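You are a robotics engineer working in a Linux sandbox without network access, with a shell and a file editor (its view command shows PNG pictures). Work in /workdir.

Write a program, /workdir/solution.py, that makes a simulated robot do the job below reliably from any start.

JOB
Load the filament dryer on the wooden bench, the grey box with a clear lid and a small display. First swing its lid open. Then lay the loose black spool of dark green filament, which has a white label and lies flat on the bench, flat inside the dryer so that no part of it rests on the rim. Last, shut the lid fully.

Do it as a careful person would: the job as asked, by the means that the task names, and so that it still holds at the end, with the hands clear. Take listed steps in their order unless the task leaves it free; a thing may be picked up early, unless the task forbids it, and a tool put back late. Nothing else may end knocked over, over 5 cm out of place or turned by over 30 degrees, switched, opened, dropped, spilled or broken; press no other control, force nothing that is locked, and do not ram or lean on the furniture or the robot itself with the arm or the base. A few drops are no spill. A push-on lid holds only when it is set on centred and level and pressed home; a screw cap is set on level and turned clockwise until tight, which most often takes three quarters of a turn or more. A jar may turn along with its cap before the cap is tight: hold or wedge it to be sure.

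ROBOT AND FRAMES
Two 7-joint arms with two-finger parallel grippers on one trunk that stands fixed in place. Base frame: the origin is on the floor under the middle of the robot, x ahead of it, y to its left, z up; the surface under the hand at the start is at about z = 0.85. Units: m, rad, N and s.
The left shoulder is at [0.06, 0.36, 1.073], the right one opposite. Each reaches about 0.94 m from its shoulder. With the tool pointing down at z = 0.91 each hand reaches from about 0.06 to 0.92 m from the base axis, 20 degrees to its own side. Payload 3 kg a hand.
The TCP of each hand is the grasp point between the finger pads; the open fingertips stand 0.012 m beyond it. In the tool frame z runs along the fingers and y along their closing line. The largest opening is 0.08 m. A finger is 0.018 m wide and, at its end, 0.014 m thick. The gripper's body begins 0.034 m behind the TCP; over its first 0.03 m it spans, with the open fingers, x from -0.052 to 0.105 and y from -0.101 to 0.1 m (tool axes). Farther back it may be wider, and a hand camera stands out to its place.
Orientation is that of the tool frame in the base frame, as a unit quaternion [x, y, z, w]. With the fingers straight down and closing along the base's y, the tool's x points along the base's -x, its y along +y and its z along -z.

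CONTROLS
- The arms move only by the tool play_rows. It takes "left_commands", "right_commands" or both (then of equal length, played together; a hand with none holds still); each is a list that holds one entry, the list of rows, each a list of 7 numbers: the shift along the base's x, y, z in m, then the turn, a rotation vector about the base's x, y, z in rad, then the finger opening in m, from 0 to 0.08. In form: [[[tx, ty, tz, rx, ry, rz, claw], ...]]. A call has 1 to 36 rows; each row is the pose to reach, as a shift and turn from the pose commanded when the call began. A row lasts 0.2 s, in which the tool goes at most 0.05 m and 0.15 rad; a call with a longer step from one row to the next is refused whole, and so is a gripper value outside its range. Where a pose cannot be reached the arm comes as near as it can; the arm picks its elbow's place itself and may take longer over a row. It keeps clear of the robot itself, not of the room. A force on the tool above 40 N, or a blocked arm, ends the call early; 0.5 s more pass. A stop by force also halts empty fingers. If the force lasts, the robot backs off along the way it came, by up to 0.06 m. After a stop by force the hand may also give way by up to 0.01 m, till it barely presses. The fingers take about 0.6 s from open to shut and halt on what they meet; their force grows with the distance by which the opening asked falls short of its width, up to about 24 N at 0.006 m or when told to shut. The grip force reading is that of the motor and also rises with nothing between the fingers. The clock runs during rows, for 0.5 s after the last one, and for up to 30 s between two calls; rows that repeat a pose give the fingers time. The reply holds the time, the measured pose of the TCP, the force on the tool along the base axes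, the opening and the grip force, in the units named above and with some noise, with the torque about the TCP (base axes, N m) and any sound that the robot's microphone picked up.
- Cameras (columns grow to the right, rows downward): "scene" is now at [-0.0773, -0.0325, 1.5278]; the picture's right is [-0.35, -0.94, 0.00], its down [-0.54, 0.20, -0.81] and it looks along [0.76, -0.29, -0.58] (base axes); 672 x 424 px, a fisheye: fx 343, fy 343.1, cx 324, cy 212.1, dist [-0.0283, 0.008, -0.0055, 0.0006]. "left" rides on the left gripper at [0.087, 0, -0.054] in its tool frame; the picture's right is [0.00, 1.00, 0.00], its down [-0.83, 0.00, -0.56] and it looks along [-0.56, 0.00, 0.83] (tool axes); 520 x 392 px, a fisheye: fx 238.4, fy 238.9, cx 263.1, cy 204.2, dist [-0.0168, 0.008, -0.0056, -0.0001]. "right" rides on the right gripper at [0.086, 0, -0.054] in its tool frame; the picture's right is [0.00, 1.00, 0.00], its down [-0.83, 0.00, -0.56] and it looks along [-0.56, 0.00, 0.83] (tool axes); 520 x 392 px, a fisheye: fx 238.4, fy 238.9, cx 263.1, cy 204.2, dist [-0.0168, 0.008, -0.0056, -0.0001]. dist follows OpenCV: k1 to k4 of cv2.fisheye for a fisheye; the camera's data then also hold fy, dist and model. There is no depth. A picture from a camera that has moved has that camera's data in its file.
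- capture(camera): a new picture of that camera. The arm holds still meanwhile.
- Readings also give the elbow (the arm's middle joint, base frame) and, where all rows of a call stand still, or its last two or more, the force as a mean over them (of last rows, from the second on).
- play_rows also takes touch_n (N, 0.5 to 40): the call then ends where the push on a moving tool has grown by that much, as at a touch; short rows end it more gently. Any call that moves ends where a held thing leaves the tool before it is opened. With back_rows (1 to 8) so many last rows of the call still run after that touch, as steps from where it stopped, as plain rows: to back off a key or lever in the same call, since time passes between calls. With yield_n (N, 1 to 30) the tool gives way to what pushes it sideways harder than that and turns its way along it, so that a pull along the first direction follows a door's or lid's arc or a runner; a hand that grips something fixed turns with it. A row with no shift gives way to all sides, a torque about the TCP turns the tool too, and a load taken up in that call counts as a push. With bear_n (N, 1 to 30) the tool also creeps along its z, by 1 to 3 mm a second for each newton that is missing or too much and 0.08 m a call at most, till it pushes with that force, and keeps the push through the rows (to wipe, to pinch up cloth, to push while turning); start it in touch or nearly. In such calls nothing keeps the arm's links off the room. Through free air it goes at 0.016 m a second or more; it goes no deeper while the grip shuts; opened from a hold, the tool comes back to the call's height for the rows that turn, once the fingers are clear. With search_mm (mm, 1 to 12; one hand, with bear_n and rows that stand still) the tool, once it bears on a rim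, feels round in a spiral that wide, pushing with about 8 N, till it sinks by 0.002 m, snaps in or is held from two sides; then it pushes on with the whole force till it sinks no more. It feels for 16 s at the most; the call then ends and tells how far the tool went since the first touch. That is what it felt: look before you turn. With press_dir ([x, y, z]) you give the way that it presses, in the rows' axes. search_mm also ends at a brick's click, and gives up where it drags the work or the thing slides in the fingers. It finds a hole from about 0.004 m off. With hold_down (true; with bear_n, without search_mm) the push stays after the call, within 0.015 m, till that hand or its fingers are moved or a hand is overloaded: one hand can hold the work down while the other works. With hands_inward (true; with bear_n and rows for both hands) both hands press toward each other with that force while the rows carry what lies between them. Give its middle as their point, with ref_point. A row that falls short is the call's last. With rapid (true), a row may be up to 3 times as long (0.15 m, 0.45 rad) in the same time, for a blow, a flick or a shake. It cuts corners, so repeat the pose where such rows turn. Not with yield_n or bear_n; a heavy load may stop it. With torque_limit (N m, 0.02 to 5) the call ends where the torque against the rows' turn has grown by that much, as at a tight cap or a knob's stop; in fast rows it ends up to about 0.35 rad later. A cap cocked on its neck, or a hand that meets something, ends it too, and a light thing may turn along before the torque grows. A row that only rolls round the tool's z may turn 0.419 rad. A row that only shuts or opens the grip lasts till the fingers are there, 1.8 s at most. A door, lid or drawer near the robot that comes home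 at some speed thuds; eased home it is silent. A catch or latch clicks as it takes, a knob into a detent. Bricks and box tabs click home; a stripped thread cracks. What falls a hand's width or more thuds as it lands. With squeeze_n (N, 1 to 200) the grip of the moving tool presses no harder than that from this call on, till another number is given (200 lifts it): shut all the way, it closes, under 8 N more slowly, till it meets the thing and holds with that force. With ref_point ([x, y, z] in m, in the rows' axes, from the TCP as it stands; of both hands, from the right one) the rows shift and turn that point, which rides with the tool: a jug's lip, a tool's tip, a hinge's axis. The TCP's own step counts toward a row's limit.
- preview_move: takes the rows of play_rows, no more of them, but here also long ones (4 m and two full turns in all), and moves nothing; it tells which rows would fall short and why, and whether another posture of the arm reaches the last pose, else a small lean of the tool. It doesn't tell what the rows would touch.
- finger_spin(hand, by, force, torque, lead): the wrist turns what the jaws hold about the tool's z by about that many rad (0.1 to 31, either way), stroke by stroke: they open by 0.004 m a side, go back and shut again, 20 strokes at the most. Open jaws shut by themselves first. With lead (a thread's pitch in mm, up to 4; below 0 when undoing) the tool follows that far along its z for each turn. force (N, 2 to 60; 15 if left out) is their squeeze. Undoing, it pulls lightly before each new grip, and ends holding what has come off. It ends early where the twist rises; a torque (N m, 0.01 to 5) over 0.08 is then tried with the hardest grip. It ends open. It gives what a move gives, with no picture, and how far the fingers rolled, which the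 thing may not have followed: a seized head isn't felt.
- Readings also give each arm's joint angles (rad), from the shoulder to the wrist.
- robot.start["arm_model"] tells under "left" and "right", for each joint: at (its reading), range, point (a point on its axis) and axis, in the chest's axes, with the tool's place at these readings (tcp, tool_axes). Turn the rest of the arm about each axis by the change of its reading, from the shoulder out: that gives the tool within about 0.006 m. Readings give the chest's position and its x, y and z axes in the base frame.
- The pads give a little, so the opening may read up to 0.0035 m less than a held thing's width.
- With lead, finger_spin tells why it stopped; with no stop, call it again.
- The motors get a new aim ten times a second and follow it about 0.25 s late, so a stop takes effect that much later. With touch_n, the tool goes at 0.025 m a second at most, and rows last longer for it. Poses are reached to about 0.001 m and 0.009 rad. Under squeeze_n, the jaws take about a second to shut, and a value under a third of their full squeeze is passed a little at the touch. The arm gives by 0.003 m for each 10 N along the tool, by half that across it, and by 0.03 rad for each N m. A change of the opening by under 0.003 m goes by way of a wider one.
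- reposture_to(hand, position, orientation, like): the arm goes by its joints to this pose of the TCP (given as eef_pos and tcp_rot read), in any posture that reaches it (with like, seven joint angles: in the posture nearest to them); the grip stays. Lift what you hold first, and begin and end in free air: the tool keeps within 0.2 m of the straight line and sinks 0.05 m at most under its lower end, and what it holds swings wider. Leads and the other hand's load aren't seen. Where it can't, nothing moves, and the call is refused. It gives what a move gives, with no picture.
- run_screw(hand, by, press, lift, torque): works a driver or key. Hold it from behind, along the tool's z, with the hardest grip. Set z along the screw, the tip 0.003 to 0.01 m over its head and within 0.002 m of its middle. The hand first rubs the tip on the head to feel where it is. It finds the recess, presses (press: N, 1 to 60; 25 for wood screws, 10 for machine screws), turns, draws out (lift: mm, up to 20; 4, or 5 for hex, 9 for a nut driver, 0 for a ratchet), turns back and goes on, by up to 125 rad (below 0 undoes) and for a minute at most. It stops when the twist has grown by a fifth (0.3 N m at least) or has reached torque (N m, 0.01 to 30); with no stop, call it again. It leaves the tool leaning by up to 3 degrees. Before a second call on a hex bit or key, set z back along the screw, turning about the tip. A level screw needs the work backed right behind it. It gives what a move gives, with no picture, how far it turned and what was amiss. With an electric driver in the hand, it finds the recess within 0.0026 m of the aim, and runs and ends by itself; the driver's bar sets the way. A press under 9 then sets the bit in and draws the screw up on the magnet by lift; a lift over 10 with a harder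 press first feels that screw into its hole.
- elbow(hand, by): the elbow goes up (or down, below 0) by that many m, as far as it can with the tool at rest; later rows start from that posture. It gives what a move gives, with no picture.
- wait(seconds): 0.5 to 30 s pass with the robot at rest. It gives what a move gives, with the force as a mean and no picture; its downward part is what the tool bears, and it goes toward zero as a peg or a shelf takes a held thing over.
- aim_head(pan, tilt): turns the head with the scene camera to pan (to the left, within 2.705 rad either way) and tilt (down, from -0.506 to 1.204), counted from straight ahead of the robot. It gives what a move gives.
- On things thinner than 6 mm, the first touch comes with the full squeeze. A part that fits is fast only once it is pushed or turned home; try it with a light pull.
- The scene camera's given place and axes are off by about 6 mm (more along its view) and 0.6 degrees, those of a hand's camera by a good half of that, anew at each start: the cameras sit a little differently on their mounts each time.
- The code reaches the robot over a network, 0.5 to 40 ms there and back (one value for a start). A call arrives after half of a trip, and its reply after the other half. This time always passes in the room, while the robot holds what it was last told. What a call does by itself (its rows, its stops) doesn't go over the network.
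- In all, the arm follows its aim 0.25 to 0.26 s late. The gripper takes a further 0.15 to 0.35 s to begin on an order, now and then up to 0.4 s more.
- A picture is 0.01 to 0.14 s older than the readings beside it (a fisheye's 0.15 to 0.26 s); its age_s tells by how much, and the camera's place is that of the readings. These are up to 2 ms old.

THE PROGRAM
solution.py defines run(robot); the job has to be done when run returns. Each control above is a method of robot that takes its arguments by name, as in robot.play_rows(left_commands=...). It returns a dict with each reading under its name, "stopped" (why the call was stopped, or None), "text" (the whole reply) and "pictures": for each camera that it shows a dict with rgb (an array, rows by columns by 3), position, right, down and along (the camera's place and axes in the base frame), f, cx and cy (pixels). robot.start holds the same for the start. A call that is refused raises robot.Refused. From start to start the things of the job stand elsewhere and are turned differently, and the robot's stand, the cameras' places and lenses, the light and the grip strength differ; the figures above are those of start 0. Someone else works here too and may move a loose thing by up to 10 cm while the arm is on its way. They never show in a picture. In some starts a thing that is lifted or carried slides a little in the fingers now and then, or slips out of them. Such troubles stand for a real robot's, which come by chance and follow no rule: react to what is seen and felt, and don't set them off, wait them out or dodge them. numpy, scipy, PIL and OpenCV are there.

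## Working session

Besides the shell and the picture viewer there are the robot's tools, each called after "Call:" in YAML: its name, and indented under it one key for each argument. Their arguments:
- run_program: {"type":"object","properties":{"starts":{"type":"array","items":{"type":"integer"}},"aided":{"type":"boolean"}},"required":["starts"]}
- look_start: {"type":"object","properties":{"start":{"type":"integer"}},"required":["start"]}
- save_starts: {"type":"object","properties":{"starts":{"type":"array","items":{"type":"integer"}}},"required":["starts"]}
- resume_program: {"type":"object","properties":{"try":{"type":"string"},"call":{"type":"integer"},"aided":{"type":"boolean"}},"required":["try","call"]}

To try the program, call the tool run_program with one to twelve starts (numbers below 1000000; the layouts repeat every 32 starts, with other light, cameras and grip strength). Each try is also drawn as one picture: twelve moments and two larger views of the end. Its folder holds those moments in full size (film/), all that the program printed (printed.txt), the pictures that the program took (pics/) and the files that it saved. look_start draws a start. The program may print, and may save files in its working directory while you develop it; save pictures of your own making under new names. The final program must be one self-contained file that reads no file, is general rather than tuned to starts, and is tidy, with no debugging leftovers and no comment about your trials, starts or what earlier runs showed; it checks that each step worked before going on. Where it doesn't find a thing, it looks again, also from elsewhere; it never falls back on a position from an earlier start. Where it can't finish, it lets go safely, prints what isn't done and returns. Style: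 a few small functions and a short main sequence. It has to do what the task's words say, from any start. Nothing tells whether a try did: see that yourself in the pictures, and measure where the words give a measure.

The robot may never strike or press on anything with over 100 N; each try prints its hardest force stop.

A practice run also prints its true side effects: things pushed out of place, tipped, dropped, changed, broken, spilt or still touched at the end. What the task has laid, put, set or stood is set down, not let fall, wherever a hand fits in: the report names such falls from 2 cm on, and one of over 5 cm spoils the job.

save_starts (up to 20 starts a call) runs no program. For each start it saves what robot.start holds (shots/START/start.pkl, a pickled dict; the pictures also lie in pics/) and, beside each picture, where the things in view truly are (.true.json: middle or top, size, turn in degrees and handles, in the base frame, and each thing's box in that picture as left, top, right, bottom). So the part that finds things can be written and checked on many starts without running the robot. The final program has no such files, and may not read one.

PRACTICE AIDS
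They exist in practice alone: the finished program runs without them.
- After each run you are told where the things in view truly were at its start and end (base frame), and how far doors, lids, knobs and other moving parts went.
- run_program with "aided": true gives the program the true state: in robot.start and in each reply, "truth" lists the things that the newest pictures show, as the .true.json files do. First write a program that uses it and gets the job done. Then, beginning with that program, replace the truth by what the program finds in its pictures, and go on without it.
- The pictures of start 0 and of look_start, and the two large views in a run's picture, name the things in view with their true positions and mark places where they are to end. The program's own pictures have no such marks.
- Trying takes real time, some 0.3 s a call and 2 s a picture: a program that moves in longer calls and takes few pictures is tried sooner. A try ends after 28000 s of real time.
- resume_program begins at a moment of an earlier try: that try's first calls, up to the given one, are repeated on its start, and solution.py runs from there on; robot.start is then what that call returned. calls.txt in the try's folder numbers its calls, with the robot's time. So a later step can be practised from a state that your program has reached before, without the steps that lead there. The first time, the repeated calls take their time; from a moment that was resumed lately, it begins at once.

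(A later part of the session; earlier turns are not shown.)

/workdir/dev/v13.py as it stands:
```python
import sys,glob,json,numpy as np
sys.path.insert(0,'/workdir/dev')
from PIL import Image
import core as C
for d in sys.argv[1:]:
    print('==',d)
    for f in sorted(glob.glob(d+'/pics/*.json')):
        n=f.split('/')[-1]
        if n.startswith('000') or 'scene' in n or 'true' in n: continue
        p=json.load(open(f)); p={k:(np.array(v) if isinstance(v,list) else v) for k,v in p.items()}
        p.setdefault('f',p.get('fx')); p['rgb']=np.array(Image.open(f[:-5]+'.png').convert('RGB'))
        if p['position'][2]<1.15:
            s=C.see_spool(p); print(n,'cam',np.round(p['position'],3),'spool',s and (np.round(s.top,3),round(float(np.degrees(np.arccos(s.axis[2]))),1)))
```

Call:
run_program:
  starts: [172,173,174,175,176,177,178,179,180,181]

```text
start 172: the program ran to its end; ended at 195 s after 101 calls; force stops 0; side effects: none; picture: runs/033_start172/film.png
truly, at the start (base frame, m): dryer lid middle [0.765, 0.14, 0.952], turned to -0.0 degrees (shut 0.0, open 105.0); part-used green spool middle [0.606, -0.145, 0.883], turned -141.0 degrees; filament dryer top [0.77, 0.14, 0.89], turned -90.0 degrees
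truly, at the end (base frame, m): dryer lid middle [0.766, 0.14, 0.952], turned to -0.0 degrees (shut 0.0, open 105.0); part-used green spool middle [0.766, 0.136, 0.923], turned -142.0 degrees
truly, parts that move: dryer lid turns from 0 (shut) to 105 (open) degrees: -0 at the start, -0 to 105 on the way, -0 at the end; heat dial turns from -60 (shut) to 60 (open) degrees: -0 at the start, -0 to -0 on the way, 0 at the end; start key slides from 0 (shut) to 3 (open) mm: -0 at the start, -0 to -0 on the way, -0 at the end; bench scale tare button slides from 0 (shut) to 2 (open) mm: -0 at the start, -0 to -0 on the way, -0 at the end

start 173: the program ran to its end; ended at 201 s after 102 calls; force stops 0; side effects: none; picture: runs/033_start173/film.png
truly, at the start (base frame, m): dryer lid middle [0.665, 0.14, 0.952], turned to -0.0 degrees (shut 0.0, open 105.0); part-used green spool middle [0.435, -0.161, 0.883], turned 178.0 degrees; filament dryer top [0.67, 0.14, 0.89], turned -90.0 degrees
truly, at the end (base frame, m): dryer lid middle [0.666, 0.14, 0.952], turned to -0.0 degrees (shut 0.0, open 105.0); part-used green spool middle [0.671, 0.141, 0.923], turned 178.0 degrees; lid middle [0.52, 0.43, 0.918], turned -90.0 degrees
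truly, parts that move: dryer lid turns from 0 (shut) to 105 (open) degrees: -0 at the start, -0 to 105 on the way, -0 at the end; heat dial turns from -60 (shut) to 60 (open) degrees: -0 at the start, -0 to -0 on the way, 0 at the end; start key slides from 0 (shut) to 3 (open) mm: -0 at the start, -0 to -0 on the way, -0 at the end; bench scale tare button slides from 0 (shut) to 2 (open) mm: -0 at the start, -0 to -0 on the way, -0 at the end

start 174: the program ran to its end; ended at 201 s after 102 calls; force stops 0; side effects: none; picture: runs/033_start174/film.png
truly, at the start (base frame, m): dryer lid middle [0.665, 0.14, 0.952], turned to -0.0 degrees (shut 0.0, open 105.0); part-used green spool middle [0.364, -0.126, 0.883], turned -11.0 degrees; filament dryer top [0.67, 0.14, 0.89], turned -90.0 degrees
truly, at the end (base frame, m): dryer lid middle [0.666, 0.14, 0.952], turned to -0.0 degrees (shut 0.0, open 105.0); part-used green spool middle [0.67, 0.143, 0.923], turned -11.0 degrees; lid middle [0.52, 0.43, 0.918], turned -90.0 degrees
truly, parts that move: dryer lid turns from 0 (shut) to 105 (open) degrees: -0 at the start, -0 to 105 on the way, -0 at the end; heat dial turns from -60 (shut) to 60 (open) degrees: -0 at the start, -0 to -0 on the way, 0 at the end; start key slides from 0 (shut) to 3 (open) mm: -0 at the start, -0 to -0 on the way, -0 at the end; bench scale tare button slides from 0 (shut) to 2 (open) mm: -0 at the start, -0 to -0 on the way, -0 at the end

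start 175: the program ran to its end; ended at 198 s after 101 calls; force stops 0; side effects: none; picture: runs/033_start175/film.png
truly, at the start (base frame, m): dryer lid middle [0.715, 0.19, 0.952], turned to -0.0 degrees (shut 0.0, open 105.0); part-used green spool middle [0.428, -0.094, 0.883], turned -149.0 degrees; filament dryer top [0.72, 0.19, 0.89], turned -90.0 degrees
truly, at the end (base frame, m): dryer lid middle [0.715, 0.19, 0.952], turned to -0.0 degrees (shut 0.0, open 105.0); part-used green spool middle [0.721, 0.19, 0.923], turned -149.0 degrees; lid middle [0.57, 0.48, 0.918], turned -90.0 degrees
truly, parts that move: dryer lid turns from 0 (shut) to 105 (open) degrees: -0 at the start, -0 to 105 on the way, -0 at the end; heat dial turns from -60 (shut) to 60 (open) degrees: -0 at the start, -0 to -0 on the way, -0 at the end; start key slides from 0 (shut) to 3 (open) mm: -0 at the start, -0 to -0 on the way, -0 at the end; bench scale tare button slides from 0 (shut) to 2 (open) mm: -0 at the start, -0 to -0 on the way, -0 at the end

start 176: the program ran to its end; ended at 202 s after 102 calls; force stops 0; side effects: none; picture: runs/033_start176/film.png
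truly, at the start (base frame, m): dryer lid middle [0.665, 0.14, 0.952], turned to -0.0 degrees (shut 0.0, open 105.0); part-used green spool middle [0.492, -0.171, 0.883], turned -88.0 degrees; filament dryer top [0.67, 0.14, 0.89], turned -90.0 degrees
truly, at the end (base frame, m): dryer lid middle [0.665, 0.14, 0.952], turned to -0.0 degrees (shut 0.0, open 105.0); part-used green spool middle [0.671, 0.139, 0.923], turned -89.0 degrees; lid middle [0.52, 0.43, 0.918], turned -90.0 degrees
truly, parts that move: dryer lid turns from 0 (shut) to 105 (open) degrees: -0 at the start, -0 to 105 on the way, -0 at the end; heat dial turns from -60 (shut) to 60 (open) degrees: -0 at the start, -0 to -0 on the way, -0 at the end; start key slides from 0 (shut) to 3 (open) mm: -0 at the start, -0 to -0 on the way, -0 at the end; bench scale tare button slides from 0 (shut) to 2 (open) mm: -0 at the start, -0 to -0 on the way, -0 at the end

start 177: the program ran to its end; ended at 231 s after 118 calls; force stops 0; side effects: none; picture: runs/033_start177/film.png
truly, at the start (base frame, m): dryer lid middle [0.765, 0.14, 0.952], turned to -0.0 degrees (shut 0.0, open 105.0); part-used green spool middle [0.722, -0.113, 0.883], turned -6.0 degrees; filament dryer top [0.77, 0.14, 0.89], turned -90.0 degrees
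truly, at the end (base frame, m): dryer lid middle [0.765, 0.14, 0.952], turned to -0.0 degrees (shut 0.0, open 105.0); part-used green spool middle [0.772, 0.138, 0.923], turned -6.0 degrees
truly, parts that move: dryer lid turns from 0 (shut) to 105 (open) degrees: -0 at the start, -0 to 105 on the way, -0 at the end; heat dial turns from -60 (shut) to 60 (open) degrees: -0 at the start, -0 to -0 on the way, -0 at the end; start key slides from 0 (shut) to 3 (open) mm: -0 at the start, -0 to -0 on the way, -0 at the end; bench scale tare button slides from 0 (shut) to 2 (open) mm: -0 at the start, -0 to -0 on the way, -0 at the end

start 178: the program ran to its end; ended at 264 s after 135 calls; force stops 0; side effects: none; picture: runs/033_start178/film.png
truly, at the start (base frame, m): dryer lid middle [0.765, 0.09, 0.952], turned to -0.0 degrees (shut 0.0, open 105.0); part-used green spool middle [0.708, -0.192, 0.883], turned -109.0 degrees; filament dryer top [0.77, 0.09, 0.89], turned -90.0 degrees
truly, at the end (base frame, m): dryer lid middle [0.765, 0.09, 0.952], turned to -0.0 degrees (shut 0.0, open 105.0); part-used green spool middle [0.77, 0.086, 0.923], turned -110.0 degrees
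truly, parts that move: dryer lid turns from 0 (shut) to 105 (open) degrees: -0 at the start, -0 to 105 on the way, -0 at the end; heat dial turns from -60 (shut) to 60 (open) degrees: -0 at the start, -0 to -0 on the way, -0 at the end; start key slides from 0 (shut) to 3 (open) mm: -0 at the start, -0 to -0 on the way, -0 at the end; bench scale tare button slides from 0 (shut) to 2 (open) mm: -0 at the start, -0 to -0 on the way, -0 at the end

start 179: the program ran to its end; ended at 219 s after 118 calls; force stops 0; side effects: none; picture: runs/033_start179/film.png
truly, at the start (base frame, m): dryer lid middle [0.765, 0.14, 0.952], turned to -0.0 degrees (shut 0.0, open 105.0); part-used green spool middle [0.504, -0.143, 0.883], turned 125.0 degrees; filament dryer top [0.77, 0.14, 0.89], turned -90.0 degrees; lid middle [0.62, 0.43, 0.918], turned -90.0 degrees
truly, at the end (base frame, m): dryer lid middle [0.765, 0.14, 0.952], turned to -0.0 degrees (shut 0.0, open 105.0); part-used green spool middle [0.772, 0.136, 0.923], turned 122.0 degrees
truly, parts that move: dryer lid turns from 0 (shut) to 105 (open) degrees: -0 at the start, -0 to 105 on the way, -0 at the end; heat dial turns from -60 (shut) to 60 (open) degrees: -0 at the start, -0 to -0 on the way, 0 at the end; start key slides from 0 (shut) to 3 (open) mm: -0 at the start, -0 to -0 on the way, -0 at the end; bench scale tare button slides from 0 (shut) to 2 (open) mm: -0 at the start, -0 to -0 on the way, -0 at the end

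start 180: the program ran to its end; ended at 198 s after 102 calls; force stops 0; side effects: none; picture: runs/033_start180/film.png
truly, at the start (base frame, m): dryer lid middle [0.715, 0.14, 0.952], turned to -0.0 degrees (shut 0.0, open 105.0); part-used green spool middle [0.548, -0.135, 0.883], turned -119.0 degrees; filament dryer top [0.72, 0.14, 0.89], turned -90.0 degrees
truly, at the end (base frame, m): dryer lid middle [0.716, 0.14, 0.952], turned to -0.0 degrees (shut 0.0, open 105.0); part-used green spool middle [0.723, 0.139, 0.923], turned -119.0 degrees; lid middle [0.57, 0.43, 0.918], turned -90.0 degrees
truly, parts that move: dryer lid turns from 0 (shut) to 105 (open) degrees: -0 at the start, -0 to 105 on the way, -0 at the end; heat dial turns from -60 (shut) to 60 (open) degrees: -0 at the start, -0 to -0 on the way, -0 at the end; start key slides from 0 (shut) to 3 (open) mm: -0 at the start, -0 to -0 on the way, -0 at the end

start 181: the program ran to its end; ended at 196 s after 101 calls; force stops 0; side effects: none; picture: runs/033_start181/film.png
truly, at the start (base frame, m): dryer lid middle [0.765, 0.14, 0.952], turned to -0.0 degrees (shut 0.0, open 105.0); part-used green spool middle [0.482, -0.149, 0.883], turned 26.0 degrees; filament dryer top [0.77, 0.14, 0.89], turned -90.0 degrees; lid middle [0.62, 0.43, 0.918], turned -90.0 degrees
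truly, at the end (base frame, m): dryer lid middle [0.765, 0.14, 0.952], turned to -0.0 degrees (shut 0.0, open 105.0); part-used green spool middle [0.77, 0.14, 0.923], turned 26.0 degrees
truly, parts that move: dryer lid turns from 0 (shut) to 105 (open) degrees: -0 at the start, -0 to 105 on the way, -0 at the end; heat dial turns from -60 (shut) to 60 (open) degrees: -0 at the start, -0 to -0 on the way, -0 at the end; start key slides from 0 (shut) to 3 (open) mm: -0 at the start, -0 to -0 on the way, -0 at the end; bench scale tare button slides from 0 (shut) to 2 (open) mm: -0 at the start, -0 to -0 on the way, -0 at the end
```

Call:
run_program:
  starts: [182,183,184,185,186,187,188,189,190,191]

```text
start 182: the program ran to its end; ended at 202 s after 102 calls; force stops 0; side effects: none; picture: runs/034_start182/film.png
truly, at the start (base frame, m): dryer lid middle [0.715, 0.14, 0.952], turned to -0.0 degrees (shut 0.0, open 105.0); part-used green spool middle [0.449, -0.122, 0.883], turned 104.0 degrees; filament dryer top [0.72, 0.14, 0.89], turned -90.0 degrees
truly, at the end (base frame, m): dryer lid middle [0.716, 0.14, 0.952], turned to -0.0 degrees (shut 0.0, open 105.0); part-used green spool middle [0.722, 0.14, 0.923], turned 103.0 degrees; lid middle [0.57, 0.43, 0.918], turned -90.0 degrees
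truly, parts that move: dryer lid turns from 0 (shut) to 105 (open) degrees: -0 at the start, -0 to 105 on the way, -0 at the end; heat dial turns from -60 (shut) to 60 (open) degrees: -0 at the start, -0 to -0 on the way, -0 at the end; start key slides from 0 (shut) to 3 (open) mm: -0 at the start, -0 to -0 on the way, -0 at the end; bench scale tare button slides from 0 (shut) to 2 (open) mm: -0 at the start, -0 to -0 on the way, -0 at the end

start 183: the program ran to its end; ended at 197 s after 102 calls; force stops 0; side effects: none; picture: runs/034_start183/film.png
truly, at the start (base frame, m): dryer lid middle [0.715, 0.14, 0.952], turned to -0.0 degrees (shut 0.0, open 105.0); part-used green spool middle [0.425, -0.147, 0.883], turned -74.0 degrees; filament dryer top [0.72, 0.14, 0.89], turned -90.0 degrees
truly, at the end (base frame, m): dryer lid middle [0.716, 0.14, 0.952], turned to -0.0 degrees (shut 0.0, open 105.0); part-used green spool middle [0.723, 0.14, 0.923], turned -73.0 degrees; lid middle [0.57, 0.43, 0.918], turned -90.0 degrees
truly, parts that move: dryer lid turns from 0 (shut) to 105 (open) degrees: -0 at the start, -0 to 105 on the way, -0 at the end; heat dial turns from -60 (shut) to 60 (open) degrees: -0 at the start, -0 to -0 on the way, -0 at the end; start key slides from 0 (shut) to 3 (open) mm: -0 at the start, -0 to -0 on the way, -0 at the end; bench scale tare button slides from 0 (shut) to 2 (open) mm: -0 at the start, -0 to -0 on the way, -0 at the end

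start 184: the program ran to its end; ended at 193 s after 101 calls; force stops 0; side effects: none; picture: runs/034_start184/film.png
truly, at the start (base frame, m): dryer lid middle [0.765, 0.14, 0.952], turned to -0.0 degrees (shut 0.0, open 105.0); part-used green spool middle [0.486, -0.138, 0.883], turned -31.0 degrees; filament dryer top [0.77, 0.14, 0.89], turned -90.0 degrees; lid middle [0.62, 0.43, 0.918], turned -90.0 degrees
truly, at the end (base frame, m): dryer lid middle [0.766, 0.14, 0.952], turned to -0.0 degrees (shut 0.0, open 105.0); part-used green spool middle [0.771, 0.139, 0.923], turned -32.0 degrees
truly, parts that move: dryer lid turns from 0 (shut) to 105 (open) degrees: -0 at the start, -0 to 105 on the way, -0 at the end; heat dial turns from -60 (shut) to 60 (open) degrees: -0 at the start, -0 to -0 on the way, -0 at the end; start key slides from 0 (shut) to 3 (open) mm: -0 at the start, -0 to -0 on the way, -0 at the end

start 185: the program ran to its end; ended at 205 s after 102 calls; force stops 0; side effects: none; picture: runs/034_start185/film.png
truly, at the start (base frame, m): dryer lid middle [0.715, 0.19, 0.952], turned to -0.0 degrees (shut 0.0, open 105.0); part-used green spool middle [0.584, -0.099, 0.883], turned 9.0 degrees; filament dryer top [0.72, 0.19, 0.89], turned -90.0 degrees
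truly, at the end (base frame, m): dryer lid middle [0.716, 0.19, 0.952], turned to -0.0 degrees (shut 0.0, open 105.0); part-used green spool middle [0.721, 0.19, 0.923], turned 9.0 degrees; lid middle [0.57, 0.48, 0.918], turned -90.0 degrees
truly, parts that move: dryer lid turns from 0 (shut) to 105 (open) degrees: -0 at the start, -0 to 105 on the way, -0 at the end; heat dial turns from -60 (shut) to 60 (open) degrees: -0 at the start, -0 to -0 on the way, -0 at the end; start key slides from 0 (shut) to 3 (open) mm: -0 at the start, -0 to -0 on the way, -0 at the end; bench scale tare button slides from 0 (shut) to 2 (open) mm: -0 at the start, -0 to -0 on the way, -0 at the end

start 186: the program ran to its end; ended at 250 s after 129 calls; force stops 0; side effects: none; picture: runs/034_start186/film.png
truly, at the start (base frame, m): dryer lid middle [0.765, 0.09, 0.952], turned to -0.0 degrees (shut 0.0, open 105.0); part-used green spool middle [0.595, -0.191, 0.883], turned -148.0 degrees; filament dryer top [0.77, 0.09, 0.89], turned -90.0 degrees
truly, at the end (base frame, m): dryer lid middle [0.766, 0.09, 0.952], turned to -0.0 degrees (shut 0.0, open 105.0); part-used green spool middle [0.768, 0.091, 0.923], turned -148.0 degrees
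truly, parts that move: dryer lid turns from 0 (shut) to 105 (open) degrees: -0 at the start, -0 to 105 on the way, -0 at the end; heat dial turns from -60 (shut) to 60 (open) degrees: -0 at the start, -0 to -0 on the way, -0 at the end; start key slides from 0 (shut) to 3 (open) mm: -0 at the start, -0 to -0 on the way, -0 at the end; bench scale tare button slides from 0 (shut) to 2 (open) mm: -0 at the start, -0 to -0 on the way, -0 at the end

start 187: the program ran to its end; ended at 232 s after 118 calls; force stops 0; side effects: none; picture: runs/034_start187/film.png
truly, at the start (base frame, m): dryer lid middle [0.715, 0.09, 0.952], turned to -0.0 degrees (shut 0.0, open 105.0); part-used green spool middle [0.647, -0.193, 0.883], turned -121.0 degrees; filament dryer top [0.72, 0.09, 0.89], turned -90.0 degrees
truly, at the end (base frame, m): dryer lid middle [0.716, 0.09, 0.952], turned to -0.0 degrees (shut 0.0, open 105.0); part-used green spool middle [0.724, 0.089, 0.923], turned -122.0 degrees
truly, parts that move: dryer lid turns from 0 (shut) to 105 (open) degrees: -0 at the start, -0 to 105 on the way, -0 at the end; heat dial turns from -60 (shut) to 60 (open) degrees: -0 at the start, -0 to -0 on the way, 0 at the end; start key slides from 0 (shut) to 3 (open) mm: -0 at the start, -0 to -0 on the way, -0 at the end; bench scale tare button slides from 0 (shut) to 2 (open) mm: -0 at the start, -0 to -0 on the way, -0 at the end

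start 188: the program ran to its end; ended at 236 s after 118 calls; force stops 0; side effects: none; picture: runs/034_start188/film.png
truly, at the start (base frame, m): dryer lid middle [0.765, 0.09, 0.952], turned to -0.0 degrees (shut 0.0, open 105.0); part-used green spool middle [0.597, -0.185, 0.883], turned 167.0 degrees; filament dryer top [0.77, 0.09, 0.89], turned -90.0 degrees; lid middle [0.62, 0.38, 0.918], turned -90.0 degrees
truly, at the end (base frame, m): dryer lid middle [0.765, 0.09, 0.952], turned to -0.0 degrees (shut 0.0, open 105.0); part-used green spool middle [0.77, 0.088, 0.923], turned 168.0 degrees
truly, parts that move: dryer lid turns from 0 (shut) to 105 (open) degrees: -0 at the start, -0 to 105 on the way, -0 at the end; heat dial turns from -60 (shut) to 60 (open) degrees: -0 at the start, -0 to -0 on the way, -0 at the end; start key slides from 0 (shut) to 3 (open) mm: -0 at the start, -0 to -0 on the way, -0 at the end; bench scale tare button slides from 0 (shut) to 2 (open) mm: -0 at the start, -0 to -0 on the way, -0 at the end

start 189: the program ran to its end; ended at 198 s after 102 calls; force stops 0; side effects: none; picture: runs/034_start189/film.png
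truly, at the start (base frame, m): dryer lid middle [0.715, 0.14, 0.952], turned to -0.0 degrees (shut 0.0, open 105.0); part-used green spool middle [0.588, -0.123, 0.883], turned 168.0 degrees; filament dryer top [0.72, 0.14, 0.89], turned -90.0 degrees
truly, at the end (base frame, m): dryer lid middle [0.716, 0.14, 0.952], turned to -0.0 degrees (shut 0.0, open 105.0); part-used green spool middle [0.721, 0.136, 0.923], turned 171.0 degrees; lid middle [0.57, 0.43, 0.918], turned -90.0 degrees
truly, parts that move: dryer lid turns from 0 (shut) to 105 (open) degrees: -0 at the start, -0 to 105 on the way, -0 at the end; heat dial turns from -60 (shut) to 60 (open) degrees: -0 at the start, -0 to -0 on the way, 0 at the end; start key slides from 0 (shut) to 3 (open) mm: -0 at the start, -0 to -0 on the way, -0 at the end; bench scale tare button slides from 0 (shut) to 2 (open) mm: -0 at the start, -0 to -0 on the way, -0 at the end

start 190: the program ran to its end; ended at 222 s after 119 calls; force stops 0; side effects: none; picture: runs/034_start190/film.png
truly, at the start (base frame, m): dryer lid middle [0.665, 0.14, 0.952], turned to -0.0 degrees (shut 0.0, open 105.0); part-used green spool middle [0.489, -0.15, 0.883], turned -138.0 degrees; filament dryer top [0.67, 0.14, 0.89], turned -90.0 degrees; lid middle [0.52, 0.43, 0.918], turned -90.0 degrees
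truly, at the end (base frame, m): dryer lid middle [0.666, 0.14, 0.952], turned to -0.0 degrees (shut 0.0, open 105.0); part-used green spool middle [0.673, 0.138, 0.923], turned -140.0 degrees; lid middle [0.52, 0.43, 0.918], turned -90.0 degrees
truly, parts that move: dryer lid turns from 0 (shut) to 105 (open) degrees: -0 at the start, -0 to 105 on the way, -0 at the end; heat dial turns from -60 (shut) to 60 (open) degrees: -0 at the start, -0 to -0 on the way, -0 at the end; start key slides from 0 (shut) to 3 (open) mm: -0 at the start, -0 to -0 on the way, -0 at the end; bench scale tare button slides from 0 (shut) to 2 (open) mm: -0 at the start, -0 to -0 on the way, -0 at the end

start 191: the program ran to its end; ended at 224 s after 119 calls; force stops 0; side effects: none; picture: runs/034_start191/film.png
truly, at the start (base frame, m): dryer lid middle [0.715, 0.14, 0.952], turned to -0.0 degrees (shut 0.0, open 105.0); part-used green spool middle [0.534, -0.141, 0.883], turned -55.0 degrees; filament dryer top [0.72, 0.14, 0.89], turned -90.0 degrees; lid middle [0.57, 0.43, 0.918], turned -90.0 degrees
truly, at the end (base frame, m): dryer lid middle [0.716, 0.14, 0.952], turned to -0.0 degrees (shut 0.0, open 105.0); part-used green spool middle [0.72, 0.141, 0.923], turned -54.0 degrees; lid middle [0.57, 0.43, 0.918], turned -90.0 degrees
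truly, parts that move: dryer lid turns from 0 (shut) to 105 (open) degrees: -0 at the start, -0 to 105 on the way, -0 at the end; heat dial turns from -60 (shut) to 60 (open) degrees: -0 at the start, -0 to -0 on the way, -0 at the end; start key slides from 0 (shut) to 3 (open) mm: -0 at the start, -0 to -0 on the way, -0 at the end
```

```bash
cd /workdir; cmp solution.py dev/core.py && cmp solution.py runs/034_start191/solution.py && echo same-file; grep -c "DEV HOOKS" solution.py; for d in runs/033_* runs/034_*; do echo "$d printed=[$(cat $d/printed.txt)] pics: $(ls $d/pics | grep png | sed -E 's/[0-9]+_//; s/.png//' | cut -c1 | tr -d '\n')"; done
```

```text
same-file
0
runs/033_start172 printed=[] pics: lrssllllllsllllllllll
runs/033_start173 printed=[] pics: lrssllllllsllllllllll
runs/033_start174 printed=[] pics: lrssllllllsllllllllll
runs/033_start175 printed=[] pics: lrssllllllsllllllllll
runs/033_start176 printed=[] pics: lrssllllllsllllllllll
runs/033_start177 printed=[] pics: lrssllllllssrllllllllll
runs/033_start178 printed=[] pics: lrssllllllssrllllllllllllll
runs/033_start179 printed=[] pics: lrssllllllsllllllllllllll
runs/033_start180 printed=[] pics: lrssllllllsllllllllll
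runs/033_start181 printed=[] pics: lrssllllllsllllllllll
runs/034_start182 printed=[] pics: lrssllllllsllllllllll
runs/034_start183 printed=[] pics: lrssllllllsllllllllll
runs/034_start184 printed=[] pics: lrssllllllsllllllllll
runs/034_start185 printed=[] pics: lrssllllllsllllllllll
runs/034_start186 printed=[] pics: lrssllllllssrrrllllllllll
runs/034_start187 printed=[] pics: lrssllllllssrllllllllll
runs/034_start188 printed=[] pics: lrssllllllssrllllllllll
runs/034_start189 printed=[] pics: lrssllllllsllllllllll
runs/034_start190 printed=[] pics: lrssllllllsllllllllllllll
runs/034_start191 printed=[] pics: lrssllllllsllllllllllllll
```

```bash
cd /workdir && python dev/v13.py runs/033_start{178,179} runs/034_start{186,190,191} | sed -E 's/cam \[[^]]*\] //; s/array//'; for s in 033_start178 033_start179 034_start186 034_start190 034_start191; do echo $s $(sed -n '44,75p' runs/$s/calls.txt | awk '{if(NR>1)printf "%s%.1f ",substr($4,1,1),$2-t; t=$2}'); done
```

```text
== runs/033_start178
060_right.json spool (([ 0.705, -0.195,  0.916]), 0.0)
077_left.json spool (([ 0.476, -0.114,  0.916]), 0.0)
094_left.json spool (([ 0.512, -0.151,  0.916]), 0.0)
097_left.json spool (([ 0.512, -0.151,  0.916]), 0.0)
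119_left.json spool (([0.772, 0.086, 0.956]), 0.0)
== runs/033_start179
056_left.json spool (([ 0.501, -0.147,  0.916]), 0.0)
073_left.json spool (([ 0.446, -0.098,  0.916]), 0.0)
076_left.json spool (([ 0.446, -0.098,  0.916]), 0.0)
099_left.json spool (([0.769, 0.131, 0.956]), 0.0)
== runs/034_start186
061_right.json spool (([ 0.591, -0.194,  0.916]), 0.0)
070_right.json spool (([ 0.611, -0.172,  0.916]), 0.0)
073_right.json spool (([ 0.611, -0.172,  0.916]), 0.0)
090_left.json spool (([0.451, 0.001, 0.916]), 0.0)
114_left.json spool (([0.768, 0.091, 0.956]), 0.0)
== runs/034_start190
057_left.json spool (([ 0.487, -0.15 ,  0.916]), 0.0)
074_left.json spool (([ 0.534, -0.101,  0.916]), 0.0)
077_left.json spool (([ 0.534, -0.101,  0.916]), 0.0)
100_left.json spool (([0.671, 0.138, 0.956]), 0.0)
== runs/034_start191
058_left.json spool (([ 0.54 , -0.139,  0.916]), 0.0)
075_left.json spool (([ 0.481, -0.119,  0.916]), 0.0)
078_left.json spool (([ 0.481, -0.12 ,  0.916]), 0.0)
101_left.json spool (([0.727, 0.142, 0.956]), 0.0)
033_start178 w1.0 c0.0 p3.3 w1.0 c0.0 p2.3 p3.9 p5.7 p1.3 p2.6 p4.2 p1.5 p1.1 p0.9 p2.9 p4.9 w1.0 c0.0 p3.2 p2.6 p0.9 p1.1 p2.7 e0.8 w1.0 c0.0 p3.4 w1.0 c0.1 p5.4 w1.0
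033_start179 c0.0 p2.1 p2.8 p0.9 p1.1 p2.3 e0.8 w1.0 c0.0 p3.3 w1.0 c0.0 p4.7 w1.0 c0.0 p2.2 w1.0 c0.0 p2.1 p3.9 p5.7 p1.3 p3.7 p3.0 p1.5 p1.1 p2.5 e0.8 w1.0 c0.0 p3.3
034_start186 w1.0 c0.1 p3.1 w1.0 c0.1 p2.3 p2.9 p0.9 p1.2 p0.7 w1.0 c0.0 p1.8 w1.0 c0.1 p2.2 p4.2 p5.7 p1.3 p2.5 p4.4 p1.7 p1.2 p0.9 p3.3 p3.8 w1.0 c0.0 p2.6 p3.9 p5.7
034_start190 w1.0 c0.0 p2.1 p3.0 p0.9 p1.1 p2.1 e0.8 w1.1 c0.0 p3.3 w1.0 c0.0 p4.2 w1.0 c0.0 p2.1 w1.0 c0.0 p2.2 p4.1 p5.7 p1.4 p2.9 p2.9 p1.5 p1.1 p2.5 e0.8 w1.0 c0.0
034_start191 w1.0 c0.0 p2.2 p2.8 p0.9 p1.1 p2.0 e0.9 w1.0 c0.0 p3.5 w1.0 c0.0 p5.1 w1.0 c0.0 p1.9 w1.0 c0.0 p2.1 p4.1 p5.7 p1.3 p3.5 p2.9 p1.7 p1.1 p1.8 e0.8 w1.0 c0.0
```

View /workdir/runs/034_start191/film.png

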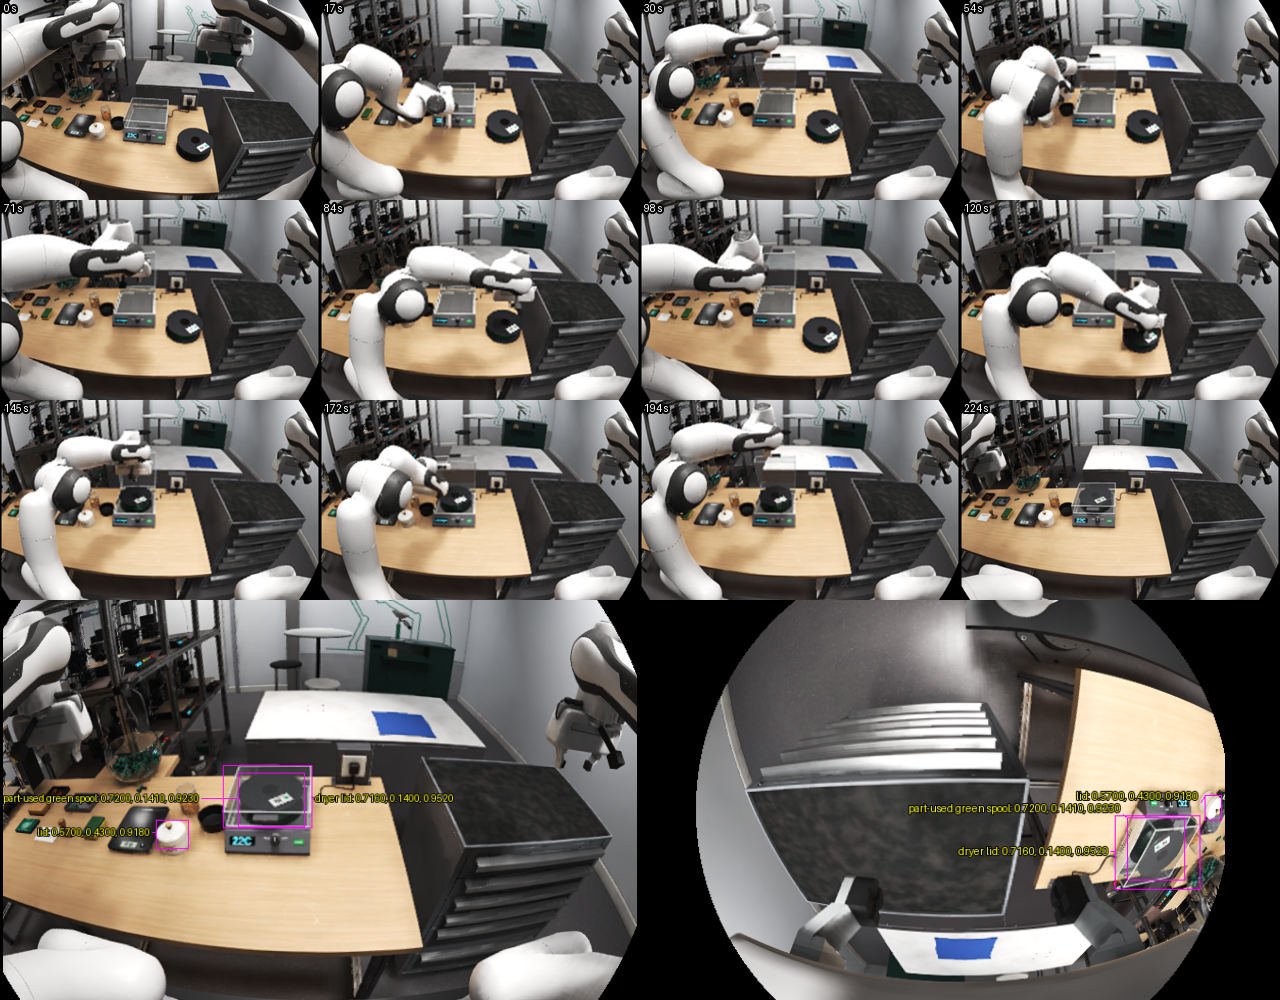

